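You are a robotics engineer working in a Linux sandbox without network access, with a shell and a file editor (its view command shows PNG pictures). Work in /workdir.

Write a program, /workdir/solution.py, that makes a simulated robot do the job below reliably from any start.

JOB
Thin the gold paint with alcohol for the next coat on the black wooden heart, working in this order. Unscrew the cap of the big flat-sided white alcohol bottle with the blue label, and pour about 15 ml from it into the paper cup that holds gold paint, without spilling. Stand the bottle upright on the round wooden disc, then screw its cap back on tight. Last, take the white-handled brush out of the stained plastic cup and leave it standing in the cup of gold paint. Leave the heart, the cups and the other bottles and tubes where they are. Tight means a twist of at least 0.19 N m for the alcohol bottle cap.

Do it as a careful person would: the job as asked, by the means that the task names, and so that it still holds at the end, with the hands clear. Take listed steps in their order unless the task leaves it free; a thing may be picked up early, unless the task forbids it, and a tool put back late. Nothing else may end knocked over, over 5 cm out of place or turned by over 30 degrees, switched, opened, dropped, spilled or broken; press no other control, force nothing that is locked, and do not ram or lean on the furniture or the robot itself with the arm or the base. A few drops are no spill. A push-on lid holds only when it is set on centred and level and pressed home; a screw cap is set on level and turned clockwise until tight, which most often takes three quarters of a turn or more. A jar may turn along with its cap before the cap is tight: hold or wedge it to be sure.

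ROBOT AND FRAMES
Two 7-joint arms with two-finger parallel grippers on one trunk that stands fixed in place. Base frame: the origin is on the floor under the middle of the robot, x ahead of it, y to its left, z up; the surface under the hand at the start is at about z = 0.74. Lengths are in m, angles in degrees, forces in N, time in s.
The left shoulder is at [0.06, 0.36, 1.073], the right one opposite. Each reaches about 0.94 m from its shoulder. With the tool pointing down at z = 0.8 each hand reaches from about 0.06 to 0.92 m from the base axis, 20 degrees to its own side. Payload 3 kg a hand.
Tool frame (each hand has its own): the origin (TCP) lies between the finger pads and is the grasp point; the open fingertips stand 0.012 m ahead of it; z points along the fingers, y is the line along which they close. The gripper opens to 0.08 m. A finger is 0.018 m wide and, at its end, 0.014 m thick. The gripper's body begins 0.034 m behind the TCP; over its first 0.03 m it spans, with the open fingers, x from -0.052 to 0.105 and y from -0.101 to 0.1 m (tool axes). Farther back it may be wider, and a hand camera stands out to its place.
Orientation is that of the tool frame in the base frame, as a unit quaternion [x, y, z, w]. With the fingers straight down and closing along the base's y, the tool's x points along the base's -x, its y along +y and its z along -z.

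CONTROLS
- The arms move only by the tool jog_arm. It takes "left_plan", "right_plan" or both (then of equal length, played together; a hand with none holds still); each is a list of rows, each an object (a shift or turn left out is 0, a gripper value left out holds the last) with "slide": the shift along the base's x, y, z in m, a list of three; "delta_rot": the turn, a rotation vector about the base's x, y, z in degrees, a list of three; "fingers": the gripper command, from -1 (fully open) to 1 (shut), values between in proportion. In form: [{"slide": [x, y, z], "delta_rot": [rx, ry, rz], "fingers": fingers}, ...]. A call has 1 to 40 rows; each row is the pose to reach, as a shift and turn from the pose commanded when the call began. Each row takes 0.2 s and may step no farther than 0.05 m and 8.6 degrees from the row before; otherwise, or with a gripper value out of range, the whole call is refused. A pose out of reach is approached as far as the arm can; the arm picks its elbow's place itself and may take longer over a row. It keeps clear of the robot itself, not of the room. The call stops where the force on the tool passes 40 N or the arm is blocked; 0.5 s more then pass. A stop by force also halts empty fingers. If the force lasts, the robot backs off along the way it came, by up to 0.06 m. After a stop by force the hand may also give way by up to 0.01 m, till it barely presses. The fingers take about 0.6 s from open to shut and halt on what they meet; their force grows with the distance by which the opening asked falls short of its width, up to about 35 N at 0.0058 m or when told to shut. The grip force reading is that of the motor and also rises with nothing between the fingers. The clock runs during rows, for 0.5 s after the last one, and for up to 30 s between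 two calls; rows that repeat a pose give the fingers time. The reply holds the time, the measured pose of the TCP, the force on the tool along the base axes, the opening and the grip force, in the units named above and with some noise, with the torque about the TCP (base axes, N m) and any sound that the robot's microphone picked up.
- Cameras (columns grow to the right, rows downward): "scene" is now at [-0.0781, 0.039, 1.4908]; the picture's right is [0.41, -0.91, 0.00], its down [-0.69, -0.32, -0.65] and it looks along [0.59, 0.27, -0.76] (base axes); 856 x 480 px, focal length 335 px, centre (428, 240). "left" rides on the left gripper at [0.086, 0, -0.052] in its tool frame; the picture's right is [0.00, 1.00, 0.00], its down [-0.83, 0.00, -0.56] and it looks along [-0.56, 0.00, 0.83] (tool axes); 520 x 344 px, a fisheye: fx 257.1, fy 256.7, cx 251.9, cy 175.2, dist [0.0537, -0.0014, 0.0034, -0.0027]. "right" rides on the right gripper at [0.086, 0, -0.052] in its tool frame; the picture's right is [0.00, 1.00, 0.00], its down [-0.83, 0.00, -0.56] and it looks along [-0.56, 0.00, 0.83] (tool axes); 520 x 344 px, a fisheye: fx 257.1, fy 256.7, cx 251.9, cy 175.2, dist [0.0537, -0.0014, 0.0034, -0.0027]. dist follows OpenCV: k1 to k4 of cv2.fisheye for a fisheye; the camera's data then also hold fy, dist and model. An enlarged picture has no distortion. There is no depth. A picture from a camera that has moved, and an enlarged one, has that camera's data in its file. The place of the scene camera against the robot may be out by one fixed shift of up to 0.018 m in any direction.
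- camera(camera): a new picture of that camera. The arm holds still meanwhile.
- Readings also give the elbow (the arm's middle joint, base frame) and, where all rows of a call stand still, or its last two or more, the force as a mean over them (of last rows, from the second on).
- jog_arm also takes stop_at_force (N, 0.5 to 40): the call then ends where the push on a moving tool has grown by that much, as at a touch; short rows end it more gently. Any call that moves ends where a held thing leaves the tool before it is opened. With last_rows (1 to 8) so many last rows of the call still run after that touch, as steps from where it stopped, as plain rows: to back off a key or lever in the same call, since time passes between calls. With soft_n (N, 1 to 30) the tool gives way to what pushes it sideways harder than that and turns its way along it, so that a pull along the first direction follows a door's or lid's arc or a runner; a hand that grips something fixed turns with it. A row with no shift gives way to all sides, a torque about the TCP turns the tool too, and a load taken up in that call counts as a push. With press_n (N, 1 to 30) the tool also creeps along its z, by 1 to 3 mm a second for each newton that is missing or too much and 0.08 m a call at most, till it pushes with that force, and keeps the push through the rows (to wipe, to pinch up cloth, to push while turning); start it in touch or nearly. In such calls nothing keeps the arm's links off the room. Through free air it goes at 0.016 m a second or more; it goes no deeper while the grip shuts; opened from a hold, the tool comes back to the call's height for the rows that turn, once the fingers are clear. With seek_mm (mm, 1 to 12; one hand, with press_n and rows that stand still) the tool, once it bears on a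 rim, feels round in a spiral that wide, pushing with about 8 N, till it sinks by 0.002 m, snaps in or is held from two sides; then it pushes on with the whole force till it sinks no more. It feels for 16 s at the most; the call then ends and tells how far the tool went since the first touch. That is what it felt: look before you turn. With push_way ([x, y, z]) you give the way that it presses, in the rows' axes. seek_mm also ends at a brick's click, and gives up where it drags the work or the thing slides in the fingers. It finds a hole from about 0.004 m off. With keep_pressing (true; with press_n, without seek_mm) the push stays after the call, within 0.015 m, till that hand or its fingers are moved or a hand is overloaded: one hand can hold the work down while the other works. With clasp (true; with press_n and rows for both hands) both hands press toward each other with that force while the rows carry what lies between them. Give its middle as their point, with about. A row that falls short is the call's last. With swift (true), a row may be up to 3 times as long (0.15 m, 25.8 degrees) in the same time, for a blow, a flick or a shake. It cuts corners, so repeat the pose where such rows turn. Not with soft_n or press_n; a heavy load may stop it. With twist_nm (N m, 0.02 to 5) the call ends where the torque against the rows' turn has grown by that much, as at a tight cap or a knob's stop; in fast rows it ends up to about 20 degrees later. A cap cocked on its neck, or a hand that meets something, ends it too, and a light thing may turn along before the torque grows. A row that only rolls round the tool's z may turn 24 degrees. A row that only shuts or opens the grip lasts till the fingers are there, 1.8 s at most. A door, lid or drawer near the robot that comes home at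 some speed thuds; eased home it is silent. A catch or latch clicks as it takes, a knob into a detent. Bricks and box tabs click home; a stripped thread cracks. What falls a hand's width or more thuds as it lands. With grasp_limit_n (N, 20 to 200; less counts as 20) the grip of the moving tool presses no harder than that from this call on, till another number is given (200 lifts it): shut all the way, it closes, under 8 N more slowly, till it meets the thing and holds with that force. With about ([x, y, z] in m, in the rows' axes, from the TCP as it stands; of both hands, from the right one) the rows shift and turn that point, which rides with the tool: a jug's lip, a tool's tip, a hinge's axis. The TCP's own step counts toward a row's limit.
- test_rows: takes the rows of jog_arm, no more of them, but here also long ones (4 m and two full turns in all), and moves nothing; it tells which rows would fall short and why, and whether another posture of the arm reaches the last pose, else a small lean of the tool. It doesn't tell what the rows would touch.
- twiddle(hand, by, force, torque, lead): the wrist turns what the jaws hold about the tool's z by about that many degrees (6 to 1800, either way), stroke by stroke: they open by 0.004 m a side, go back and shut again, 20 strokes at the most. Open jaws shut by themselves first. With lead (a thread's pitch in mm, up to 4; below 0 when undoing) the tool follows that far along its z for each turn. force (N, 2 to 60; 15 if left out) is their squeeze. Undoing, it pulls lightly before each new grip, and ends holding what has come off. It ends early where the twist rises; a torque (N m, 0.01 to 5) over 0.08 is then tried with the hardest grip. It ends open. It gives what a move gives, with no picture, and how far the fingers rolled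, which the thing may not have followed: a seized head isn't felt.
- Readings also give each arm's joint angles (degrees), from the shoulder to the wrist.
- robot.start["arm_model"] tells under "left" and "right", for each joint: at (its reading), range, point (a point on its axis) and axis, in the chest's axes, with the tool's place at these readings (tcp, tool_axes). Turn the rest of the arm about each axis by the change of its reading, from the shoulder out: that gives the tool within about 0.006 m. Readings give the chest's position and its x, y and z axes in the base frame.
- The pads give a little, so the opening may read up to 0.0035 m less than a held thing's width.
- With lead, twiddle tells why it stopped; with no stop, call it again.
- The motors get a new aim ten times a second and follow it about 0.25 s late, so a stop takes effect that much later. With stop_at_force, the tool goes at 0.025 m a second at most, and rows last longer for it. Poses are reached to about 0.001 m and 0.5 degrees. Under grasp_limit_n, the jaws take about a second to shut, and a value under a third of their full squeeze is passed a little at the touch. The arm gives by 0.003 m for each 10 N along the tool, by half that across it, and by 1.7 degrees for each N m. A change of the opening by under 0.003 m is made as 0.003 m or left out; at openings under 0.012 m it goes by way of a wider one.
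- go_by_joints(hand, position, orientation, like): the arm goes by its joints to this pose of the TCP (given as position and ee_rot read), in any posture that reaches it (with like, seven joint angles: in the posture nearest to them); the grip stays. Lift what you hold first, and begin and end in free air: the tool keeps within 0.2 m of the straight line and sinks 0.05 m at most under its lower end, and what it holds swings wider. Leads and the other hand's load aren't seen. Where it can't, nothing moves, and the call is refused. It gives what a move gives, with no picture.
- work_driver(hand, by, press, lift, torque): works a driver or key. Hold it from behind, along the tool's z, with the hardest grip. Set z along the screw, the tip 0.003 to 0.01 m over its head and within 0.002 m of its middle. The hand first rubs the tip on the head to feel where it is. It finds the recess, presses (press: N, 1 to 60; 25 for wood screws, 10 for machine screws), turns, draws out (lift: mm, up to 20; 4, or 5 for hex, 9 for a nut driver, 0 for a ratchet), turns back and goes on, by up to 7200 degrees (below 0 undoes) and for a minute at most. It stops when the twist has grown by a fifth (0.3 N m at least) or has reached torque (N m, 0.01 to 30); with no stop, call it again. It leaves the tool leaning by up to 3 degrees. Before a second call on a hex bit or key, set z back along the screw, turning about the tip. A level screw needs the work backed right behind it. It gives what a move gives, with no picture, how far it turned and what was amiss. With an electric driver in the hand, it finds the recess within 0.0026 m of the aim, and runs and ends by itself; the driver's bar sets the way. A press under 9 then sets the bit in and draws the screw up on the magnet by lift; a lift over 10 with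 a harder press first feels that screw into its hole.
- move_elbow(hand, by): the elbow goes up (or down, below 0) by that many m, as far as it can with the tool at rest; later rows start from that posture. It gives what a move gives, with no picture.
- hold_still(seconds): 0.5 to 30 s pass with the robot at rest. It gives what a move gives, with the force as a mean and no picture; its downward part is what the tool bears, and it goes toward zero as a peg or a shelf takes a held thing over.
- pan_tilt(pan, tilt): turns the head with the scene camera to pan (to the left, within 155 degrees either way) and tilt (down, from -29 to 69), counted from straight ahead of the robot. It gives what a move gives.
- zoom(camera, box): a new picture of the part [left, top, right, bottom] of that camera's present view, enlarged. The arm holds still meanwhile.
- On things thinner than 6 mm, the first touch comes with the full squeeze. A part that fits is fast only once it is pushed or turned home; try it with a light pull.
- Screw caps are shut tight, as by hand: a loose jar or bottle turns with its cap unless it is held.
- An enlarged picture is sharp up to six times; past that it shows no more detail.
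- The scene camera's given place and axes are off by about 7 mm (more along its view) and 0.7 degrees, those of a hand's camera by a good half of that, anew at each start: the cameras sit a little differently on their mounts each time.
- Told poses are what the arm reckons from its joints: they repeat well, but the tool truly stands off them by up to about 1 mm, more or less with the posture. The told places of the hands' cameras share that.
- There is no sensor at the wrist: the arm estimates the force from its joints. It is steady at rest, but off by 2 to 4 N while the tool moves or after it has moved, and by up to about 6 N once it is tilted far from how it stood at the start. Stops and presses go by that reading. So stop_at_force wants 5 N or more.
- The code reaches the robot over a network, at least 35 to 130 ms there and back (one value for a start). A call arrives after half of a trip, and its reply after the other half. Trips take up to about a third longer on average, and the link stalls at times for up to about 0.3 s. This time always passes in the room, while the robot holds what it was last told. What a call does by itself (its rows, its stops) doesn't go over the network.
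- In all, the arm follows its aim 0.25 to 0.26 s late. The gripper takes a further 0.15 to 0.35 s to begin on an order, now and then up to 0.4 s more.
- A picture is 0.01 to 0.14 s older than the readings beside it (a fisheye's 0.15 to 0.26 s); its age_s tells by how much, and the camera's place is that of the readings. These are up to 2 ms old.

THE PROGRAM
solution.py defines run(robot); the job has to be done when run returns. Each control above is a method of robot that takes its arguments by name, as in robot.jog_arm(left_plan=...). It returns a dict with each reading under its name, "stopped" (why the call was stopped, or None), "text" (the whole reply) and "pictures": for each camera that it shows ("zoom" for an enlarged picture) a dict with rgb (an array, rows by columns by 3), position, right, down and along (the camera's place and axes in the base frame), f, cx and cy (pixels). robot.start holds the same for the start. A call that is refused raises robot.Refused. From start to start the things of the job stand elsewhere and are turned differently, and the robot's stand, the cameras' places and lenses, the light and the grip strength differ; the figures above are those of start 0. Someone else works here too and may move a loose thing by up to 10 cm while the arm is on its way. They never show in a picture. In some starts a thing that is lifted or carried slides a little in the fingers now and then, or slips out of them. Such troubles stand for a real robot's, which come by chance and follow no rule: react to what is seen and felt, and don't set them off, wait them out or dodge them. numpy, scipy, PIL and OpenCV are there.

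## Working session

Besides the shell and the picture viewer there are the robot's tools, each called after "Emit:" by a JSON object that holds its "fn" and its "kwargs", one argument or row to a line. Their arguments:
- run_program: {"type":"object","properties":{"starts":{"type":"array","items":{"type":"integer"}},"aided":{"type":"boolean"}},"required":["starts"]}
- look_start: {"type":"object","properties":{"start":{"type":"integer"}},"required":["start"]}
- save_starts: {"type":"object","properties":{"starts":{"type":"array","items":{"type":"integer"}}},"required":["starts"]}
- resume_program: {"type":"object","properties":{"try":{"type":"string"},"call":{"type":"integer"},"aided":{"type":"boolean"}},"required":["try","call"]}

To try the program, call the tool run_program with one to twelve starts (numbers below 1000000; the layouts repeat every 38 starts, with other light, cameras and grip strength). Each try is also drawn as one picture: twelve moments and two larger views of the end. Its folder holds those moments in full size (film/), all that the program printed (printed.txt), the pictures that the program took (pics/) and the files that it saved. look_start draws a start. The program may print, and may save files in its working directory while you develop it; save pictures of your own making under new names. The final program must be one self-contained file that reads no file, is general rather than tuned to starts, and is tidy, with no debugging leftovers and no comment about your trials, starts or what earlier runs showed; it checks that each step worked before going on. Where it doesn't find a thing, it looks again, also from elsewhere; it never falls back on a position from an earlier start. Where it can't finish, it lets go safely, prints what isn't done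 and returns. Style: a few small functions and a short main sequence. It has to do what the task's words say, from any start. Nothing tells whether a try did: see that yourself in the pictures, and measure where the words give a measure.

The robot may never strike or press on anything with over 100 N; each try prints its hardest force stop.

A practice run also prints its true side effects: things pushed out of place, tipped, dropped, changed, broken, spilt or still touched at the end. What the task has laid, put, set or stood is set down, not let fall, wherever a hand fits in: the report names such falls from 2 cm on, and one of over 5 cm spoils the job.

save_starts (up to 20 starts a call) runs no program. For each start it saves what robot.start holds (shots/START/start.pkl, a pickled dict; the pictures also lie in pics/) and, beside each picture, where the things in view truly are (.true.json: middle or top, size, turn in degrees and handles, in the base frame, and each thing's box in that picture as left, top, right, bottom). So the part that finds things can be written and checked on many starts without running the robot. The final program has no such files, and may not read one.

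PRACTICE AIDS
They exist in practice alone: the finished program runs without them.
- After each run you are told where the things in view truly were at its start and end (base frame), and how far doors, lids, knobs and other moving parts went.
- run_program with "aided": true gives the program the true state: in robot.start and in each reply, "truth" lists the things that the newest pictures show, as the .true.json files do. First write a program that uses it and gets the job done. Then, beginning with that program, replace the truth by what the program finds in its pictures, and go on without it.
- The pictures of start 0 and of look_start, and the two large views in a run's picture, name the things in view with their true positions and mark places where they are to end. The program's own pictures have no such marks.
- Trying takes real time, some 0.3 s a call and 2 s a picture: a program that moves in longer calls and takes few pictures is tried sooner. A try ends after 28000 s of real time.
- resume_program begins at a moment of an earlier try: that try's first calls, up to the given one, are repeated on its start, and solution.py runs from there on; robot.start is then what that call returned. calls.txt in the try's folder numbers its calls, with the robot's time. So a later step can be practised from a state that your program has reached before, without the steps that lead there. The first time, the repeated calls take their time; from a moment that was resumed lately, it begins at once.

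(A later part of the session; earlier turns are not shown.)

```bash
cd /workdir; cat src/60_pour.py src/70_close.py src/80_brush.py
```

```text
# ---------------------------------------------------------------- pouring

DOSE, PORTION = 15.0, 5.5         # ml to pour, in all and at the most at a time
TILTS = np.arange(0, 101, 10)
HIGHEST = 0.14                    # from higher above the rim the stream scatters too far
FIRST_TILT, PAUSE = 65, 8         # the tilt from which it may run, and how far the bottle tips back between portions


def spout(bearing, height):
    """Where the lip has to be, from the middle of the cup's mouth, to pour toward this bearing from this height."""
    throw, angle = 0.047 * np.sqrt(height), np.radians(bearing)
    return np.stack(np.broadcast_arrays(-throw * np.cos(angle), -throw * np.sin(angle), height), -1)


def tipped(tilt, bearing, edge):
    """The bottle as it tips toward bearing over this edge of its mouth, in the frame of the spot that it pours from."""
    back = np.interp(tilt, [0, 30], [0.075, 0])
    return turn(z=bearing) @ pose([-back, 0, 0]) @ turn(y=tilt) @ pose([-0.011, 0, -0.166]) @ turn(z=edge)


def tippings(arm, grasp, bottle, cup):
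    """Ways to tip the bottle over the cup, each as low as the room allows.

    Tells their bearings, edges and the lip's heights, then their scores and postures."""
    sides = np.array(list(itertools.product(range(0, 360, 10), (0, -35, 35, -60, 60))))
    tools = pose(cup.top) @ np.array([[tipped(tilt, *side) for tilt in TILTS] for side in sides]) @ np.linalg.inv(grasp)
    load = bottle.carried(grasp)
    balls = np.vstack([HAND + [0, 0, 0, 0.004], load])
    centres, heights = apply(tools, balls[:, :3]), np.full(tools.shape[:2], 0.03)
    low = np.ones(heights.shape, bool)
    for _ in range(60):
        points = centres[low] + spout(sides[:, :1], heights)[low][:, None]
        low[low] = (np.minimum(arm.room.distance(points, [bottle]), points[..., 2] - TABLE) - balls[:, 3]).min(1) < 0.007
        heights += 0.004 * low
    heights = np.maximum.accumulate(heights[:, ::-1], 1)[:, ::-1]
    tools[..., :3, 3] += spout(sides[:, :1], heights)
    scores, ways = arm.postures(tools, 0.006, opening=BODY_WIDTH, load=load, skip=[bottle], partner=arm.other.rest)
    scores[heights[:, -2] > HIGHEST] = -np.inf
    return np.column_stack([sides, heights]), scores - 30 * heights[:, 6:].mean(1) - np.abs(sides[:, 1]) / 200, ways


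def watched_tippings(arm, grasp, bottle, cup):
    """Such plans and their postures, their merits if the other hand is to look into the cup meanwhile, and its vantages."""
    plans, scores, ways = tippings(arm, grasp, bottle, cup)
    sides = np.arange(-96, 97, 16)

    def vantages_for(i):
        partner = arm.bulk(ways[i], opening=BODY_WIDTH, load=bottle.carried(grasp))
        merits, postures = arm.other.vantages(cup.top, plans[i, 0] + sides, (52, 60), partner=partner)
        return merits - np.repeat(np.abs(sides) < 30, len(merits) // len(sides)), postures
    return plans, ways, *watchable(scores, vantages_for, 5)


def choose_pourer(arms, bottle, cup, disc):
    """The arm and the hold that do best at pouring and at standing the bottle on the disc."""
    def merit(option):
        onward = reach(*option, bottle, standing(disc.top, 30)).max() + 0.5 * np.isfinite(reach(*option, bottle, bottle.pose[None])[0])
        return onward + (watched_tippings(option[0], np.linalg.inv(option[1]), bottle, cup)[2].max() if onward > -np.inf else 0)
    return max(itertools.product(arms, (LOW_HOLD, STEEP_HOLD)), key=merit)


def over_cup(arm, bottle, cup):
    """Bring the bottle before the cup and the other hand to where it looks into it; tells the way to tip it."""
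    for _ in range(4):
        arm.other.park()
        plans, ways, merits, vantages = watched_tippings(arm, arm.grasp, bottle, cup)
        i = arm.travel(merits, ways)
        arm.other.travel(*vantages[i])
        if unmoved(cup, arm.other) and check_hold(arm, *arm.other.look(bottle)) < 0.008:
            return plans[i]
    raise Trouble('the cup or the bottle does not stay in its place')


def tip(arm, cup, plan, *tilts, spin=20):
    """Tip the held bottle over the cup through these tilts."""
    bottles = [pose(cup.top + spout(plan[0], np.interp(tilt, TILTS, plan[2:]))) @ tipped(tilt, *plan[:2]) for tilt in tilts]
    if arm.move(*bottles @ np.linalg.inv(arm.grasp), spin=spin):
        raise Trouble('the bottle is stopped as it tips')


class Flow:
    """Many guesses at the tilt at which the bottle overflows, and at how much has run out of it."""

    def __init__(self, poured, count=6000):
        self.onset = RNG.uniform(FIRST_TILT, TILTS[-1], count)
        self.poured = RNG.normal(poured, self.noise(poured) * (poured > 0), count).clip(0)
        self.measured = poured

    @staticmethod
    def noise(poured):
        """How far off a reading may be; a surface that has been poured on is less even."""
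        return np.minimum(0.5 + 0.3 * poured, 1.7)

    def portion(self, tilt):
        """What runs out over a weir as small as the mouth during one brief tip."""
        return 1.1 * np.maximum(tilt - self.onset - self.poured / 11, 0) ** 1.5

    def missing(self):
        return DOSE - max(np.median(self.poured), self.measured - 1)

    def next_tilt(self):
        """The largest tilt that neither passes the dose nor risks a gush."""
        tilts = np.arange(FIRST_TILT - 5, TILTS[-1], 0.1)
        portions = self.portion(tilts[:, None])
        return tilts[(portions.mean(1) < self.missing()) & (np.percentile(portions, 99, axis=1) < PORTION)].max()

    def doubt(self, degrees):
        self.onset = RNG.normal(self.onset, degrees)

    def update(self, tilt, measured):
        """Keep the guesses that agree with what is measured after a tip to this tilt."""
        poured = self.poured + self.portion(tilt) * RNG.lognormal(0, 0.2, len(self.onset))
        weights = (1 + ((measured - poured) / self.noise(poured)) ** 2 / 4) ** -2.5 / self.noise(poured)
        kept = RNG.choice(len(poured), len(poured), p=weights / weights.sum())
        self.onset, self.poured, self.measured = self.onset[kept], poured[kept], measured
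        self.doubt(0.15)


def dose(arm, bottle, cup, plan):
    """Tip the bottle briefly, ever a little farther, and measure the cup at rest after each time."""
    view = arm.other.picture()
    content = cup.content(view)
    cup.paint = cup.paint or content
    flow = Flow(max(content - cup.paint, 0))
    tip(arm, cup, plan, *TILTS[TILTS < FIRST_TILT - PAUSE], FIRST_TILT - PAUSE)
    for _ in range(40):
        if flow.missing() < 1:
            return
        shift = check_hold(arm, view.enlarged(bottle.pose[:3] @ [0, 0, 0.11, 1], 0.08))
        if shift > 0.015:
            raise Trouble('the bottle has slid too far to go on pouring')
        flow.doubt(200 * shift)
        tilt = flow.next_tilt()
        tip(arm, cup, plan, *[tilt] * 4, tilt - PAUSE, spin=12)
        arm.call('hold_still', seconds=5)
        flow.update(tilt, cup.content(view) - cup.paint)
    raise Trouble('too little runs out of the bottle')


def pour(arms, bottle, cup, disc):
    """Pour the dose into the cup, and bring the bottle upright again."""
    arm = take_up(*choose_pourer(arms, bottle, cup, disc), bottle)
    plan = over_cup(arm, bottle, cup)
    try:
        dose(arm, bottle, cup, plan)
    finally:
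        if arm.held:
            tip(arm, cup, plan, *TILTS[np.cos(np.radians(TILTS)) > bottle.pose[2, 2] - 0.01][::-1])


# ---------------------------------------------------------------- capping

TIGHT = 0.3       # N m
ASIDE = np.vstack([np.zeros(3), ring(0.0012, count=6), ring(0.0024, count=11)])


def capping_plan(arms, bottle, cap):
    """The arm that screws the cap on, its pitch, and how the other one steadies the bottle (None: it can't).

    A cap that lies out of such an arm's reach is first passed on to it."""
    users = cappers(arms, bottle, bottle.pose)
    for _ in range(3):
        able = [user for user in users if bottle.capped or picking(*user, cap, cap.place[None])[0]]
        for arm, pitch in able:
            team = best_team([arm.other], bottle, [pitch])
            if team:
                return arm, pitch, team
        if able:
            return *able[0], None
        helpers = itertools.product([users[0][0], users[0][0].other] if users else [], PITCHES)
        helper = next((helper for helper in helpers if picking(*helper, cap, cap.place[None])[0]), None)
        if helper:
            pick_cap(*helper, cap)
            lay_down(helper[0], cap, users)
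    raise Trouble('no hand reaches both the cap and the bottle')


def pick_cap(arm, pitch, cap):
    paths = from_above(cap_grips([pitch]))
    arm.grip(0.05)
    i = approach(arm, cap, paths, need=0.006, seeds=40)
    arm.move(*cap.pose @ paths[i], speed=0.05)
    grasp(arm, cap, CAP_WIDTH)
    arm.room.things.remove(cap)
    lift(arm, 0.06)


def set_cap_on(arm, bottle, cap, arc):
    """Lower the held cap over the neck; where it lands on the neck's rim, try again a little aside."""
    if slid(arm, arm.look(cap)[1]):
        raise Trouble('the cap has slid in the fingers')
    seat = bottle.pose @ arc[2]
    seat[:2, 3] += (bottle.top - (seat @ arm.grasp)[:3, 3])[:2]
    arm.move(raised(seat, 0.03), raised(seat, 0.018), speed=0.03)
    for aside in ASIDE:
        arm.move(pose(aside + 0.016 * UP) @ seat, speed=0.02)
        arm.lower(0.018)
        if arm.pose[2, 3] < seat[2, 3] + 0.008:
            bottle.pose = pose((cap.place - bottle.top) * [1, 1, 0]) @ bottle.pose
            arm.held, bottle.capped = None, True
            return
        arm.move(raised(arm.pose, 0.005), speed=0.02)
    lift(arm, 0.04)
    raise Trouble('the cap does not go over the neck')


def turned_along(arm, bottle):
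    """Look how far the bottle has turned clockwise since it was last seen."""
    before = bottle.pose
    bottle.examine(arm.look(bottle), bottle.place)
    return (20 - difference(before, bottle.pose)[1][2]) % 180 - 20


def screw_on(arm, bottle, arc):
    """Turn the cap stroke by stroke till it stalls twice running.

    A bottle that no hand steadies is pressed down from when it first turns along."""
    span, arc, seen = -difference(arc[2], arc[-2])[1][2], bottle.pose @ arc, Bottle(bottle.pose)
    alone, pressed, stalls = arm.other.held is not bottle, False, 0
    for _ in range(int(2 * THREAD / span)):
        twist(arm, bottle, -span, pressed, spin=15, twist_nm=TIGHT)
        stroke = np.clip(-difference(arc[2], arm.pose)[1][2], 0, span)
        arm.grip(CAP_GAP)
        gain = stroke - (turned_along(arm, seen) if alone else 0)
        bottle.wound += gain
        stalls = stalls + 1 if gain < 15 and pressed == alone else 0
        if stalls == 2:
            return
        pressed = alone and (pressed or gain < span - 12)
        arm.move(*raised(arc[2 + int(4 * stroke / span):1:-1], 0.002), speed=0.05, spin=40)
    raise Trouble('the cap does not get tight')


def close_bottle(arms, bottle, cap, cup, disc):
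    """Screw the cap back on, and see that the bottle then still stands on the disc."""
    if not disc.bears(bottle):
        stand_on_disc(arms, bottle, cup, disc)
    arm, pitch, team = capping_plan(arms, bottle, cap)
    if not bottle.capped:
        pick_cap(arm, pitch, cap)
    arc = steady(*team, bottle, [pitch]) if team else over_cap(arm, bottle, [pitch])
    if bottle.capped:
        arm.grip(CAP_GAP)
        arm.move(*bottle.pose @ arc[:3], speed=0.05)
    else:
        set_cap_on(arm, bottle, cap, arc)
    screw_on(arm, bottle, arc)
    if bottle.wound < 200:
        unscrew(arm, bottle, cap, arc)
        raise Trouble('the cap sat crooked')
    arm.move(raised(arm.pose, 0.04), speed=0.05)
    let_go(arm.other)
    unmoved(bottle, arm)
    arm.park()
    if not disc.bears(bottle):
        raise Trouble('the bottle has come off the disc')


# ---------------------------------------------------------------- the brush

BRUSH_WIDTH, BRUSH_GAP = 0.007, 0.034
BRUSH_GRIPS = np.array([turn(z=spin) @ pose(UP * 0.133) @ slant(pitch, False) for pitch in (90, 65, 40) for spin in range(0, 360, 30)])
HEADINGS, SPINS = standing(np.zeros(3), 30), standing(np.zeros(3), 60)
# Poses, in a cup's frame, in which the brush stands on the bottom, just short of leaning on the rim.
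LEANINGS = (HEADINGS[:, None] @ pose([-0.01, 0, 0.004]) @ turn(y=25) @ SPINS).reshape(-1, 4, 4)


def stand_brush(arm, brush, cup):
    """Stand the held brush in this cup, leaning on the rim."""
    cup.brush = None
    i = approach(arm, cup, from_above(LEANINGS @ np.linalg.inv(arm.grasp), (0.1, 0.03, 0)), True, opening=BRUSH_GAP, need=0.006)
    slid(arm, *arm.other.look(brush))
    tool = cup.pose @ LEANINGS[i] @ np.linalg.inv(arm.grasp)
    if arm.move(raised(tool, 0.09), speed=0.05) or arm.move(raised(tool, 0.015), speed=0.03):
        raise Trouble('the brush is stopped on its way into the cup')
    arm.lower(0.015)
    arm.release(BRUSH_GAP)
    cup.brush, cup.pose = brush, cup.pose @ HEADINGS[i // len(SPINS)]
    withdraw(arm)


def move_brush(arms, brush, tumbler, cup):
    """Take the brush out of the stained cup and stand it in the paint."""
    paths = np.stack([BRUSH_GRIPS @ pose(UP * -0.07), BRUSH_GRIPS], 1)
    paths = np.concatenate([paths, np.linalg.inv(tumbler.rest) @ raised(tumbler.rest @ paths[:, 1:], 0.1)], 1)
    arm, onward = best_carrier(arms, brush, BRUSH_GRIPS, paths, cup.pose @ LEANINGS, np.inf, BRUSH_GAP)
    if not cup.brush:
        arm.grip(BRUSH_GAP)
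        i = approach(arm, tumbler, tumbler.rest @ paths, merits=onward, need=0.006, seeds=30, skip=[brush])
        arm.move(*brush.pose @ paths[i, :2], speed=0.05)
        grasp(arm, brush, BRUSH_WIDTH)
        lift(arm, 0.1)
        stand_brush(arm, brush, cup)
    unmoved(cup, arm.other)
    arm.other.park()
```

```bash
cd /workdir; cat src/85_fallen.py src/90_main.py; cat dev/x_run.py dev/x_drop.py dev/build.sh
```

```text
# ---------------------------------------------------------------- things that have dropped

LYING = turn(y=90) @ turn(z=90)   # lays a standing thing down along x, a flat side up


def lying_grips(x, z, pitches, back=0.0):
    """Tool poses, from either end and with the camera on either side, whose jaws close across a thing that lies along x."""
    return np.array([end @ pose([x, 0, z]) @ slant(pitch) @ pose(UP * -back) @ side
                     for end in FLIPS for pitch in pitches for side in FLIPS])


class Fallen(Thing):
    """A thing that has tipped over. Its own frame stands level on the table, under the mark by which it is spotted."""

    rest = None          # the pose of the thing in that frame
    black = ()           # points that look black, each with the way that it faces
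    raises = ()          # turns that bring it upright or nearer to that, the best first
    free = (0, 1, 5)
    yaws = range(0, 360, 5)
    lost = True

    def __init__(self, thing, parts):
        super().__init__()
        self.thing, self.name = thing, thing.name
        self.parts, self.balls = [apply(self.rest, part) for part in parts], thing.carried(self.rest)

    def distance(self, points):
        return type(self.thing)(self.pose @ self.rest).distance(points)

    def examine(self, views, place):
        """As for any thing; where its ends are much alike, their shades tell them apart."""
        def blackness(where):
            return sum(np.sign(0.25 - view.shades(apply(where, np.array([[point]]))).mean())
                       * max(unit(view.eye - place) @ where[:3, :3] @ facing - 0.15, 0)
                       for point, facing in self.black for view in views)
        super().examine(views, place)
        self.pose = max(self.pose @ FLIPS, key=blackness)
        return self.fit(views, 0.002)

    def turned_up(self, angle):
        """Its poses over a point of the table once it has been turned toward upright by this angle."""
        points = apply(turn(y=-angle), np.vstack(self.parts))
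        return pose(-np.append(points[:, :2].mean(0), points[:, 2].min())) @ turn(y=-angle)[None]


class LyingBottle(Fallen):
    rest = pose([-0.065, 0, 0.0255]) @ LYING
    circle, stretch = (0.008, 0.047), (0.055, 0.028)
    grips, width = lying_grips(-0.027, 0.037, (90, 75, 60, 50)), 0.076
    raises = (90,)

    def __init__(self, bottle):
        super().__init__(bottle, bottle.parts[1:3])

    def coloured(self, red, green, blue):
        return max(red, green, blue) > 0.3


class LyingCap(Fallen):
    rest = pose([-0.0075, 0, 0.0145]) @ LYING
    circle, stretch = (0.003, 0.0145), (0.0045, 0.0115)
    black = [([-0.0075, 0, 0.0145], [-1, 0, 0])]
    yaws = range(-90, 90, 10)
    grips, width = lying_grips(0, 0.0145, (90, 75, 62, 50), 0.007), CAP_WIDTH
    raises = (80, 65, 50)

    def __init__(self, cap):
        super().__init__(cap, [drum(0.0145, 0, 0.015)])

    def coloured(self, red, green, blue):
        return max(red, green, blue) > 0.3


class UpturnedCap(Fallen):
    rest = pose(UP * 0.015) @ turn(y=180)
    circle = (0.0132, 0.015)
    free, yaws = (0, 1), (0,)
    grips, width = (cap_grips((47, 60, 66), 30)[:, None] @ FLIPS).reshape(-1, 4, 4), CAP_WIDTH
    raises = (82, 75)

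    def __init__(self, cap):
        super().__init__(cap, [ring(0.0132), drum(0.0145, 0, 0.015)])

    def coloured(self, red, green, blue):
        return max(red, green, blue) < 0.3

    def turned_up(self, angle):
        return super().turned_up(angle) @ HEADINGS


class LyingBrush(Fallen):
    rest = pose([-0.0565, 0, 0.0038]) @ LYING
    circle, stretch = (0.0032, 0.0038), (0.0093, 0)
    black = [([-0.047, 0, 0.0038], UP)]
    grips, width = np.vstack([pose([x, 0, 0]) @ lying_grips(0, 0.0038, (90, 70), 0.0097) for x in (0.045, 0.065, 0.085)]), BRUSH_WIDTH

    def __init__(self, brush):
        super().__init__(brush, [*brush.parts, drum(0.003, 0.014, 0.044)])

    def coloured(self, red, green, blue):
        return max(red, green, blue) < 0.4

    def examine(self, views, place):
        return min(super().examine(views, place), 2 * Brush(self.pose @ self.rest).likeness(views))


def set_right(arms, fallen):
    """Turn a fallen thing toward upright; where no hand can, lay it where one can get at it better."""
    spots = standing(arms[0].room.spots(0.06, arms, [fallen], 6), 30)
    places = [(spots[:, None] @ fallen.turned_up(angle)).reshape(-1, 4, 4) for angle in fallen.raises]
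    merits = [np.full(len(each), 1.5 - 0.3 * i) for i, each in enumerate(places)]
    handy = from_above(spots @ fallen.grips[len(fallen.grips) * 3 // 4])
    places.append(spots)
    merits.append(np.max([arm.postures(handy, skip=[fallen], partner=arm.other.rest)[0] for arm in arms], 0) - 3)
    places, merits = np.vstack(places), np.concatenate(merits)
    arm = pick_up(arms, fallen, fallen.grips, fallen.width, 0.08, places, merits)
    put_away(arm, places, min(fallen.width + 0.021, OPEN), merits)


def regain(arms, thing, *shapes):
    """Find a thing that has dropped, upright or in one of these other shapes, and set it right; tells the shape it ends in."""
    room = arms[0].room
    for _ in range(6):
        thing.pose = pose([*thing.lost.place[:2], thing.floor])
        found = search(arms[0], thing.top, thing, *[shape(thing) for shape in shapes])
        room.things = [each for each in room.things if each is not thing.lost] + [found]
        thing.lost = found if isinstance(found, Fallen) else None
        if not thing.lost:
            return found
        set_right(arms, found)
    raise Trouble(f'the {thing.name} does not get upright')


def regain_bottle(arms, bottle, disc):
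    bottle.floor = disc.top[2] if np.linalg.norm((bottle.lost.place - disc.place)[:2]) < 0.03 else TABLE
    regain(arms, bottle, LyingBottle)


def regain_cap(arms, cap, bottle):
    """The cap may also have dropped back on the neck."""
    perched = copy.copy(cap)
    perched.floor = bottle.place[2] + 0.158
    bottle.capped = regain(arms, cap, LyingCap, UpturnedCap, lambda _: perched) is perched
    arms[0].room.things = [each for each in arms[0].room.things if each is not perched]


def regain_brush(arms, brush, tumbler, cup):
    """The brush leans in one of the cups, or it is picked up from the table and stood in the paint."""
    cup.brush, lying = brush, LyingBrush(brush)
    found = search(arms[0], brush.place, lying, tumbler, cup)
    cup.brush = brush if found is cup else None
    if found is lying:
        brush.pose = lying.pose @ lying.rest
        arm = pick_up(arms, lying, lying.grips, lying.width, 0.1, cup.pose @ LEANINGS @ np.linalg.inv(lying.rest), np.inf)
        brush.pose, brush.lost = lying.pose @ lying.rest, None
        arm.hold(brush)
        stand_brush(arm, brush, cup)
    brush.lost = None


# ---------------------------------------------------------------- the job

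def let_go(arm):
    """Open the hand where it is, and take it out of the way."""
    arm.release(min(arm.read('opening') + 0.025, OPEN))
    if arm.clearance(arm.joints)[0] < 0.01:
        withdraw(arm)
    arm.park()


def free_hands(arms, tumbler):
    """Put down what the hands carry, and take them out of the way."""
    for arm in sorted(arms, key=lambda arm: arm.held is not None and arm.held.place[2]):
        arm.call('hold_still', seconds=1)
        thing = arm.held
        if thing is None or abs(thing.place[2] - thing.floor) < 0.003:
            let_go(arm)
        elif isinstance(thing, Brush):
            stand_brush(arm, thing, tumbler)
        elif isinstance(thing, Cap):
            lay_down(arm, thing, [(arm, pitch) for pitch in PITCHES])
        else:
            put_away(arm, standing(arm.room.spots(0.06, [arm], [thing], 40)), min(arm.read('opening') + 0.025, OPEN))


def tidy(arms, bottle, cap, cup, disc, brush, tumbler):
    """After trouble: free both hands, and get back what they have lost."""
    free_hands(arms, tumbler)
    if bottle.lost:
        regain_bottle(arms, bottle, disc)
    if cap.lost:
        regain_cap(arms, cap, bottle)
    if brush.lost:
        regain_brush(arms, brush, tumbler, cup)


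def attempt(step, arms, things, tries=6):
    """Do a step, tidying up and beginning it again after trouble; tells whether it got done."""
    troubles = (Trouble, arms[0].robot.Refused)
    for tried in range(tries):
        try:
            if tried:
                tidy(arms, *things)
            step()
            return True
        except troubles as trouble:
            print(f'Trouble: {trouble}.')
    with contextlib.suppress(*troubles):
        free_hands(arms, things[-1])
    return False


def run(robot):
    state, room = dict(robot.start), Room()
    arms = [Arm(robot, state, side, room) for side in ('right', 'left')]
    arms[0].other, arms[1].other = arms[::-1]
    things = bottle, cap, cup, disc, brush, tumbler = Bottle(), Cap(), Cup(), Disc(), Brush(), Tumbler()
    tumbler.brush = brush
    room.things = [bottle, cup, disc, tumbler, brush]
    steps = [('find the things', lambda: survey(arms, [bottle, cup, disc, tumbler])),
             ('unscrew the cap', lambda: open_bottle(arms, bottle, cap, cup, disc)),
             ('pour 15 ml into the gold paint', lambda: pour(arms, bottle, cup, disc)),
             ('stand the bottle on the disc', lambda: stand_on_disc(arms, bottle, cup, disc)),
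             ('screw the cap on', lambda: close_bottle(arms, bottle, cap, cup, disc)),
             ('stand the brush in the gold paint', lambda: move_brush(arms, brush, tumbler, cup))]
    for i, (_, step) in enumerate(steps):
        if not attempt(step, arms, things):
            print('Not done:', '; '.join(name for name, _ in steps[i:]))
            return
    print('The job is done.')


# ---- development wrapper
import sys,time,pickle,glob,traceback; sys.path.insert(0,'/workdir/dev'); from harness import Logged
np.set_printoptions(precision=4,suppress=True,linewidth=160)
_run,_survey,_attempt,_content,_slid,_dose,_screw=run,survey,attempt,Cup.content,slid,dose,screw_on
G={}
def survey(arms,things):
    G['arms']=arms; room=arms[0].room
    for f in glob.glob('/workdir/dev/cache/*.pkl'):
        c=pickle.load(open(f,'rb'))
        if np.abs(np.array(c['key'])-G['key']).max()<0.0003:
            for a in arms: a.mount=c['mounts'][a.side]
            for t in room.things:
                if type(t).__name__ in c['poses']: t.pose=c['poses'][type(t).__name__]
            room.points,room.white,room.paper,room.known=c['points'].astype(float),c['white'],c['paper'],c['known']; room.set_height(c['height'])
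            t=things[3]; t.pose=pose(t.place)@turn(z=np.degrees(np.arctan2(*t.brush.pose[1::-1,2])))
            for a in arms: a.park()
            return
    _survey(arms,things)
    pickle.dump(dict(key=G['key'],mounts={a.side:a.mount for a in arms},poses={type(t).__name__:t.pose for t in room.things},points=room.points.astype(np.float32),white=room.white,paper=room.paper,known=room.known,height=room.height),open('survey.pkl','wb'))
def snap(tag):
    arms=G['arms']; n=G['robot'].n; room=arms[0].room
    things=G['things']
    pickle.dump(dict(state={k:v for k,v in arms[0].state.items() if k!='pictures'},key=G['key'],tag=tag,things=[dict(vars(t),brush=None,lost=None) for t in things],inroom=[things.index(t) for t in room.things if t in things],
        held=[(None if a.held is None else things.index(a.held),a.grasp,a.mount) for a in arms],room=(room.points.astype(np.float32),room.white,room.paper,room.known,room.height)),open(f'snap_{tag}.pkl','wb'))
    print(f"[{tag} t={arms[0].state['clock']:.0f}]",end=' ',flush=True)
def attempt(step,arms,things,tries=4):
    G['arms']=arms; k=G['k']=G.get('k',-1)+1
    if not k:
        G['things']=things=list(things)
        if G['snap']:
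            s=G['snap']; room=arms[0].room; room.things=[things[i] for i in s['inroom']]; room.points,room.white,room.paper,room.known,h=s['room']
            for t,v in zip(things,s['things']): vars(t).update({a:b for a,b in v.items() if a!='brush'})
            room.set_height(h)
            for a,(i,g,m) in zip(arms,s['held']): a.held=None if i is None else things[i]; a.grasp=g; a.mount=m
    if G['snap'] and k<int(G['snap']['tag']) or k>LAST: return True
    if k: arms[0].call('hold_still',seconds=0.51); snap(k)
    def traced():
        try: step()
        except Trouble as e: print('<',*[f.name for f in traceback.extract_tb(e.__traceback__)][2:],f"t={arms[0].state['clock']:.0f}>",end=' '); raise
    return _attempt(traced,arms,things,TRIES)
def content(s,v):
    G['view']=v; r=_content(s,v); G.setdefault('ml',[]).append(r); return r
Cup.content=content
NAMES={'alcohol bottle':('alcohol bottle',0.083),'cap':('alcohol bottle cap',0.0075),'brush':('art brush',0.08)}
def slid(a,*v):
    th=a.held; name,z=NAMES[th.name]; before=th.pose.copy(); G['robot'].truth.pop(name,None); g0=a.grasp.copy()
    r=_slid(a,*v); t=G['robot'].truth.get(name)
    G.setdefault('slids',[]).append(dict(side=a.side,n=len(v),clock=a.state['clock'],before=before,after=th.pose,grasp=g0,name=th.name,truth=t)); pickle.dump(G['slids'],open('slids.pkl','wb'))
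    e=[0,0]
    if t: e=[np.linalg.norm(T[:3]@[0,0,z,1]-t['centre'])*1000 for T in(before,th.pose)]
    if r or e[0]>4: print(f"slid {th.name[:5]} {r*1000:.0f} t={a.state['clock']:.0f}"+(f" err {e[0]:.0f}>{e[1]:.0f} tilt {np.degrees(np.arccos(th.pose[2,2].clip(-1,1)))-t['tilt']:.0f};" if t else ';'),end=' ')
    return r
_update,_set_cap_on,_lower=Flow.update,set_cap_on,Arm.lower
def update(f,tilt,m):
    _update(f,tilt,m); G['tilt']=tilt; G['m']=m
    if abs(m)>0.7: print(f"{tilt:.1f}:{m:.1f}/{DOSE-f.missing():.1f}",end=' ')
Flow.update=update
def dose(arm,bottle,cup,plan):
    print('dose',arm.side,plan[:2],end=' '); _dose(arm,bottle,cup,plan); print('paint',round(cup.paint,1),'h',round(np.interp(G['tilt'],TILTS,plan[2:]),3),end=' ')
def lower(a,d):
    G['low']=G.get('low',0)+1; return _lower(a,d)
Arm.lower=lower
def set_cap_on(arm,bottle,cap,arc):
    G['low']=0; b=bottle.place.copy(); _set_cap_on(arm,bottle,cap,arc)
    print('pecks',G['low'],'off(tool)',((bottle.place-b)@arm.pose[:3,:3]*1000).round(1),'z',round(1000*(arm.pose[2,3]-(bottle.pose@arc[2])[2,3]),1),end=' ')
def screw_on(arm,*a):
    _screw(arm,*a); print('screwed',round(a[0].wound),'two' if arm.other.held else 'one',end=' ')
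_tip=tip
def tip(arm,cup,plan,*tilts,spin=20):
    if STREAM and spin==12 and 2<G.get('m',0)<10:
        _tip(arm,cup,plan,*tilts[:2],spin=spin); h=np.interp(tilts[0],TILTS,plan[2:]); v=G['view'].enlarged(cup.top+UP*h/2,h/2+0.04)
        G.setdefault('streams',[]).append(dict(clock=arm.state['clock'],plan=plan,cup=cup.pose,bottle=arm.held.pose,tilt=tilts[0],rgb=v.rgb,pose=v.pose,focal=v.focal,centre=v.centre)); pickle.dump(G['streams'],open('streams.pkl','wb'))
        return _tip(arm,cup,plan,tilts[-1],spin=spin)
    _tip(arm,cup,plan,*tilts,spin=spin)
STREAM=False
_search,_find=search,find
def find(shape,*a):
    r=_find(shape,*a); G.setdefault('shares',[]).append(f'{type(shape).__name__[:9]}:{r:.2f}'); return r
def search(arm,centre,*shapes):
    G['shares']=[]
    try: f=_search(arm,centre,*shapes)
    finally: print('search',*[x for x in G['shares'] if not x.endswith('0.00')],f"({len(G['shares'])//len(shapes)}) t={arm.state['clock']:.0f}",end=' ')
    name,z=NAMES.get(f.name,(None,0)); t=G['robot'].truth.get(name); T=f.pose@f.rest if isinstance(f,Fallen) else f.pose
    print('->',type(f).__name__,*([f"err {np.linalg.norm(T[:3]@[0,0,z,1]-t['centre'])*1000:.0f} at {t['centre']} tilt {t['tilt']}"] if t else []),end='; ',flush=True); return f
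_pour=pour
def pour(arms,bottle,cup,disc):
    _pour(arms,bottle,cup,disc); out=[]
    for s in (4,): arms[0].call('hold_still',seconds=s); out.append(round(float(_content(cup,G['view'])-cup.paint),1))
    print('final',out,end=' ')
LAST,TRIES=9,6
def run(robot):
    robot=G['robot']=Logged(robot); G['snap']=None
    if 'arm_model' not in robot.start:
        for f in glob.glob('/workdir/runs/*/snap_*.pkl'):
            s=pickle.load(open(f,'rb'))
            if s['state']['clock']==robot.start['clock'] and s['state']['left_position']==robot.start['left_position']: G['snap']=s
        robot.start=dict(G['snap']['state'],**robot.start); G['key']=G['snap']['key']
    else: G['key']=robot.start['pictures']['left']['position']
    _run(robot)


# ---- development wrapper
import sys,time,pickle,glob,traceback; sys.path.insert(0,'/workdir/dev'); from harness import Logged
np.set_printoptions(precision=4,suppress=True,linewidth=160)
_run,_survey,_attempt,_content,_slid,_dose,_screw=run,survey,attempt,Cup.content,slid,dose,screw_on
G={}
def survey(arms,things):
    G['arms']=arms; room=arms[0].room
    for f in glob.glob('/workdir/dev/cache/*.pkl'):
        c=pickle.load(open(f,'rb'))
        if np.abs(np.array(c['key'])-G['key']).max()<0.0003:
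            for a in arms: a.mount=c['mounts'][a.side]
            for t in room.things:
                if type(t).__name__ in c['poses']: t.pose=c['poses'][type(t).__name__]
            room.points,room.white,room.paper,room.known=c['points'].astype(float),c['white'],c['paper'],c['known']; room.set_height(c['height'])
            t=things[3]; t.pose=pose(t.place)@turn(z=np.degrees(np.arctan2(*t.brush.pose[1::-1,2])))
            for a in arms: a.park()
            return
    _survey(arms,things)
    pickle.dump(dict(key=G['key'],mounts={a.side:a.mount for a in arms},poses={type(t).__name__:t.pose for t in room.things},points=room.points.astype(np.float32),white=room.white,paper=room.paper,known=room.known,height=room.height),open('survey.pkl','wb'))
def snap(tag):
    arms=G['arms']; n=G['robot'].n; room=arms[0].room
    things=G['things']
    pickle.dump(dict(state={k:v for k,v in arms[0].state.items() if k!='pictures'},key=G['key'],tag=tag,things=[dict(vars(t),brush=None,lost=None) for t in things],inroom=[things.index(t) for t in room.things if t in things],
        held=[(None if a.held is None else things.index(a.held),a.grasp,a.mount) for a in arms],room=(room.points.astype(np.float32),room.white,room.paper,room.known,room.height)),open(f'snap_{tag}.pkl','wb'))
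    print(f"[{tag} t={arms[0].state['clock']:.0f}]",end=' ',flush=True)
def attempt(step,arms,things,tries=4):
    G['arms']=arms; k=G['k']=G.get('k',-1)+1
    if not k:
        G['things']=things=list(things)
        if G['snap']:
            s=G['snap']; room=arms[0].room; room.things=[things[i] for i in s['inroom']]; room.points,room.white,room.paper,room.known,h=s['room']
            for t,v in zip(things,s['things']): vars(t).update({a:b for a,b in v.items() if a!='brush'})
            room.set_height(h)
            for a,(i,g,m) in zip(arms,s['held']): a.held=None if i is None else things[i]; a.grasp=g; a.mount=m
    if G['snap'] and k<int(G['snap']['tag']) or k>LAST: return True
    if k: arms[0].call('hold_still',seconds=0.51); snap(k)
    def traced():
        try: step()
        except Trouble as e: print('<',*[f.name for f in traceback.extract_tb(e.__traceback__)][2:],f"t={arms[0].state['clock']:.0f}>",end=' '); raise
    return _attempt(traced,arms,things,TRIES)
def content(s,v):
    G['view']=v; r=_content(s,v); G.setdefault('ml',[]).append(r); return r
Cup.content=content
NAMES={'alcohol bottle':('alcohol bottle',0.083),'cap':('alcohol bottle cap',0.0075),'brush':('art brush',0.08)}
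def slid(a,*v):
    th=a.held; name,z=NAMES[th.name]; before=th.pose.copy(); G['robot'].truth.pop(name,None); g0=a.grasp.copy()
    r=_slid(a,*v); t=G['robot'].truth.get(name)
    G.setdefault('slids',[]).append(dict(side=a.side,n=len(v),clock=a.state['clock'],before=before,after=th.pose,grasp=g0,name=th.name,truth=t)); pickle.dump(G['slids'],open('slids.pkl','wb'))
    e=[0,0]
    if t: e=[np.linalg.norm(T[:3]@[0,0,z,1]-t['centre'])*1000 for T in(before,th.pose)]
    if r or e[0]>4: print(f"slid {th.name[:5]} {r*1000:.0f} t={a.state['clock']:.0f}"+(f" err {e[0]:.0f}>{e[1]:.0f} tilt {np.degrees(np.arccos(th.pose[2,2].clip(-1,1)))-t['tilt']:.0f};" if t else ';'),end=' ')
    return r
_update,_set_cap_on,_lower=Flow.update,set_cap_on,Arm.lower
def update(f,tilt,m):
    _update(f,tilt,m); G['tilt']=tilt; G['m']=m
    if abs(m)>0.7: print(f"{tilt:.1f}:{m:.1f}/{DOSE-f.missing():.1f}",end=' ')
Flow.update=update
def dose(arm,bottle,cup,plan):
    print('dose',arm.side,plan[:2],end=' '); _dose(arm,bottle,cup,plan); print('paint',round(cup.paint,1),'h',round(np.interp(G['tilt'],TILTS,plan[2:]),3),end=' ')
def lower(a,d):
    G['low']=G.get('low',0)+1; return _lower(a,d)
Arm.lower=lower
def set_cap_on(arm,bottle,cap,arc):
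    G['low']=0; b=bottle.place.copy(); _set_cap_on(arm,bottle,cap,arc)
    print('pecks',G['low'],'off(tool)',((bottle.place-b)@arm.pose[:3,:3]*1000).round(1),'z',round(1000*(arm.pose[2,3]-(bottle.pose@arc[2])[2,3]),1),end=' ')
def screw_on(arm,*a):
    _screw(arm,*a); print('screwed',round(a[0].wound),'two' if arm.other.held else 'one',end=' ')
_tip=tip
def tip(arm,cup,plan,*tilts,spin=20):
    if STREAM and spin==12 and 2<G.get('m',0)<10:
        _tip(arm,cup,plan,*tilts[:2],spin=spin); h=np.interp(tilts[0],TILTS,plan[2:]); v=G['view'].enlarged(cup.top+UP*h/2,h/2+0.04)
        G.setdefault('streams',[]).append(dict(clock=arm.state['clock'],plan=plan,cup=cup.pose,bottle=arm.held.pose,tilt=tilts[0],rgb=v.rgb,pose=v.pose,focal=v.focal,centre=v.centre)); pickle.dump(G['streams'],open('streams.pkl','wb'))
        return _tip(arm,cup,plan,tilts[-1],spin=spin)
    _tip(arm,cup,plan,*tilts,spin=spin)
STREAM=False
_search,_find=search,find
def find(shape,*a):
    r=_find(shape,*a); G.setdefault('shares',[]).append(f'{type(shape).__name__[:9]}:{r:.2f}'); return r
def search(arm,centre,*shapes):
    G['shares']=[]
    try: f=_search(arm,centre,*shapes)
    finally: print('search',*[x for x in G['shares'] if not x.endswith('0.00')],f"({len(G['shares'])//len(shapes)}) t={arm.state['clock']:.0f}",end=' ')
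    name,z=NAMES.get(f.name,(None,0)); t=G['robot'].truth.get(name); T=f.pose@f.rest if isinstance(f,Fallen) else f.pose
    print('->',type(f).__name__,*([f"err {np.linalg.norm(T[:3]@[0,0,z,1]-t['centre'])*1000:.0f} at {t['centre']} tilt {t['tilt']}"] if t else []),end='; ',flush=True); return f
_pour=pour
def pour(arms,bottle,cup,disc):
    _pour(arms,bottle,cup,disc); out=[]
    for s in (4,): arms[0].call('hold_still',seconds=s); out.append(round(float(_content(cup,G['view'])-cup.paint),1))
    print('final',out,end=' ')
LAST,TRIES=9,6
def run(robot):
    robot=G['robot']=Logged(robot); G['snap']=None
    if 'arm_model' not in robot.start:
        for f in glob.glob('/workdir/runs/*/snap_*.pkl'):
            s=pickle.load(open(f,'rb'))
            if s['state']['clock']==robot.start['clock'] and s['state']['left_position']==robot.start['left_position']: G['snap']=s
        robot.start=dict(G['snap']['state'],**robot.start); G['key']=G['snap']['key']
    else: G['key']=robot.start['pictures']['left']['position']
    _run(robot)

def drop(arm,height,tilt):
    th=arm.held; room=arm.room
    places=standing(room.spots(0.07,[arm],[th],12),45)@pose(UP*height)
    tools=np.stack([places@turn(x=t) for t in((0,tilt/2,tilt) if isinstance(th,Bottle) else (tilt,))],1)
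    if isinstance(th,Cap): tools=(tools[:,None]@SPINS[:,None]).reshape(-1,1,4,4)
    tools=tools@np.linalg.inv(arm.grasp)
    sc,ways=arm.postures(tools,seeds=4); i=arm.travel(sc+RNG.uniform(0,1,len(sc)),ways); arm.move(*tools[i])
    print('\nDROP',th.name,height,tilt,th.place.round(2),end=' ')
    for f in (-1,-1,1): G['robot'].jog_arm(**{arm.side+'_plan':[{'fingers':f}]})
    try: arm.call('hold_still',seconds=0.5)
    except Trouble: pass
    def nothing(): pass
    for k in range(3):
        try: tidy(arms_(),*G['things']); print('TIDY OK',round(arm.state['clock']),end=' '); return True
        except (Trouble,arm.robot.Refused) as e: print('<',*[f.name for f in traceback.extract_tb(e.__traceback__)][2:],str(e),round(arm.state['clock']),'>',end=' ',flush=True)
def arms_(): return G['arms']
def experiment(kind):
    arms=G['arms']; bottle,cap,cup,disc,brush,tumbler=G['things']
    if 'r' in kind:
        global stand_brush
        keep=stand_brush
        def stand_brush(arm,b,c):
            global stand_brush
            stand_brush=keep; drop(arm,0.08,60)
        move_brush(arms,brush,tumbler,cup)
    if 'b' in kind:
        for h,t in((0.04,40),(0.06,-40)):
            arm=pick_up(arms,bottle,CAP_SEAT@cap_grips((90,65,50,38)),CAP_WIDTH,0.2,standing(arms[0].room.spots(0.06,arms,[bottle],4),60),np.inf)
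            if not drop(arm,h,t): return
    if 'c' in kind:
        open_bottle(arms,bottle,cap,cup,disc)
        for h,t in((0.05,75),(0.07,110),(0.06,90)):
            pick_cap(*next(u for u in itertools.product(arms,(70,90,55)) if picking(*u,cap,cap.place[None])[0]),cap)
            if not drop(next(a for a in arms if a.held),h,t): return
_att=attempt
def attempt(step,arms,things):
    if 'k' not in G: return _att(step,arms,things)
    kind=next((k for n,k in KINDS.items() if np.abs(np.array(pickle.load(open(f'/workdir/dev/cache/{n}.pkl','rb'))['key'])-G['key']).max()<0.0003),None)
    if not kind: return _att(step,arms,things)
    experiment(kind); return False
KINDS={56:'rb',57:'rb',59:'c',63:'c',55:'rb'}; LAST=1
#!/bin/bash
# build.sh [extra.py] : solution.py = src/*.py + extra
cd /workdir; cat src/[0-9]*.py > dev/core.py; cat dev/core.py $1 > solution.py; python3 -m py_compile solution.py && wc -l solution.py
```

```bash
cd /workdir; cat dev/t_v.py dev/t_f3.py; cat /tmp/py /tmp/sub.py; cat runs/037_start63/printed.txt | cut -c1-3000; ls runs/037_start63
```

```text
from world import *
def replay(d):
    d='/workdir/runs/'+d; V,arms=views(d); n=int(d.split('start')[-1]); f=f'/workdir/dev/cache/{n}.pkl'
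    if os.path.exists(f):
        c=pickle.load(open(f,'rb'))
        for a in arms: a.mount=c['mounts'][a.side]
    return V,arms
def yaw(T): return round(np.degrees(np.arctan2(T[1,0],T[0,0])),1)
if __name__=='__main__':
  V,arms=replay('017_start51'); ims=[]
  for v in V[3:]:
    b=Bottle(pose([0.4193,-0.4067,0.74])@turn(z=-118)); b.capped=False; p=b.place.copy()
    c=circles([v],*(b.circle[0],b.circle[1]+TABLE),b.place,0.03)
    ok=find(b,[v],b.place,0.012); print(v.file[-14:],ok,((b.place-p)*1000).round(1),yaw(b.pose),c[1][:2],c[2][:1],round(b.fit([v],0.001),2),end=' | ')
    k=Cap(pose([0.24,-0.1445,0.74])); p=k.place.copy(); c=circles([v],k.circle[0],k.circle[1]+TABLE,k.place,0.03)
    ok=find(k,[v],k.place,0.012); print(ok,((k.place-p)*1000).round(1),c[1][:2],c[2][:1])
    ims+=[overlay(v,b,260),overlay(v,k,260,half=25)]
  mont(ims[:12],6,'/tmp/m.png')
from t_v import *
import time
def dbg(shape,views,centre,reach):
    t=time.time(); P,S,C=marks(shape,views,centre,reach); 
    s=find(shape,views,centre,reach); print('  ',type(shape).__name__,round(float(s),2),shape.place.round(3),yaw(shape.pose),round(time.time()-t,1),'s',[(p[:2].round(3).tolist(),round(float(x),2),round(float(c.max()),2)) for p,x,c in zip(P,S,C) if shape.coloured(*c) and np.linalg.norm((p-centre)[:2])<reach][:4])
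if __name__=='__main__':
  ims=[]
  V,arms=replay('035_start49'); V=[v for v in V if 290<=v.state['clock']<=330]
  for k,reach in enumerate((0.13,0.2,0.45)):
    U=V[3*k:3*k+3]; b=Bottle(); c=np.array([0.819,0.005,0.9]); l=LyingBottle(b)
    for s in (b,l): dbg(s,U,c,reach)
    ims+=[overlay(v,l,260) for v in U[:2]]
  V,arms=replay('035_start54'); V=[v for v in V if 890<=v.state['clock']<=1020 and v.lens is not None]; print([v.state['clock'] for v in V])
  for U,reach in ((V[0:3],0.13),(V[3:6],0.2),(V[6:9],0.45),(V[-3:],0.13)):
    cap=Cap(); c=np.array([0.318,0.065,0.75]); l=LyingCap(cap); print(reach)
    for s in (cap,l,UpturnedCap(cap)): dbg(s,U,c,reach)
    ims+=[overlay(v,l,260,half=25) for v in U]
  mont(ims,6,'/tmp/m.png')
#!/bin/bash
cd /workdir/dev; PYTHONPATH=$PYTHONPATH:/workdir/dev exec python3 "$@"
def sub(f,a,b):
    f='/workdir/src/'+f; s=open(f).read(); assert s.count(a)==1,(f,a,s.count(a)); open(f,'w').write(s.replace(a,b))
def cut(f,a,z,b):
    f='/workdir/src/'+f; s=open(f).read(); i=s.index(a); j=s.index(z,i+1) if z else len(s); open(f,'w').write(s[:i]+b+s[j:])

DROP cap 0.05 75 [ 0.52 -0.36  0.79] search LyingCap:0.68 (1) t=318 -> LyingCap err 1 at [0.508, -0.472, 0.754] tilt 90; search LyingCap:0.66 (1) t=348 -> LyingCap err 1 at [0.508, -0.472, 0.754] tilt 90; search LyingCap:0.63 (1) t=369 -> LyingCap err 1 at [0.508, -0.472, 0.754] tilt 90; search LyingCap:0.65 (1) t=395 -> LyingCap err 1 at [0.508, -0.472, 0.754] tilt 90; search LyingCap:0.61 (1) t=422 -> LyingCap err 1 at [0.508, -0.472, 0.754] tilt 90; < regain_cap regain set_right pick_up approach the cap does not stay in its place 422 > search LyingCap:0.63 (1) t=444 -> LyingCap err 1 at [0.508, -0.472, 0.754] tilt 90; search LyingCap:0.48 (3) t=506 -> LyingCap err 33 at [0.508, -0.472, 0.754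] tilt 90; search LyingCap:0.66 (2) t=560 -> LyingCap err 1 at [0.508, -0.472, 0.754] tilt 90; search LyingCap:0.62 (2) t=603 -> LyingCap err 1 at [0.508, -0.472, 0.754] tilt 90; search LyingCap:0.67 (1) t=627 -> LyingCap err 1 at [0.508, -0.472, 0.754] tilt 90; < regain_cap regain set_right pick_up approach the cap does not stay in its place 627 > search LyingCap:0.65 (1) t=649 -> LyingCap err 1 at [0.508, -0.472, 0.754] tilt 90; search LyingCap:0.66 (2) t=692 -> LyingCap err 1 at [0.508, -0.472, 0.754] tilt 90; search LyingCap:0.65 (1) t=717 -> LyingCap err 1 at [0.508, -0.472, 0.754] tilt 90; search LyingCap:0.36 (2) t=758 -> LyingCap err 33 at [0.508, -0.472, 0.754] tilt 90;   stopped: jog_arm stopped in row 6 (right hand): the force on the tool passed its limit at 43 N (the readings are from after the stop); the commanded pose is now the me
< regain_cap regain set_right pick_up grasp the fingers miss the cap 770 > Not done: unscrew the cap; pour 15 ml into the gold paint; stand the bottle on the disc; screw the cap on; stand the brush in the gold paint
calls.txt
film
film.png
log.jsonl
pics
printed.txt
solution.py
```

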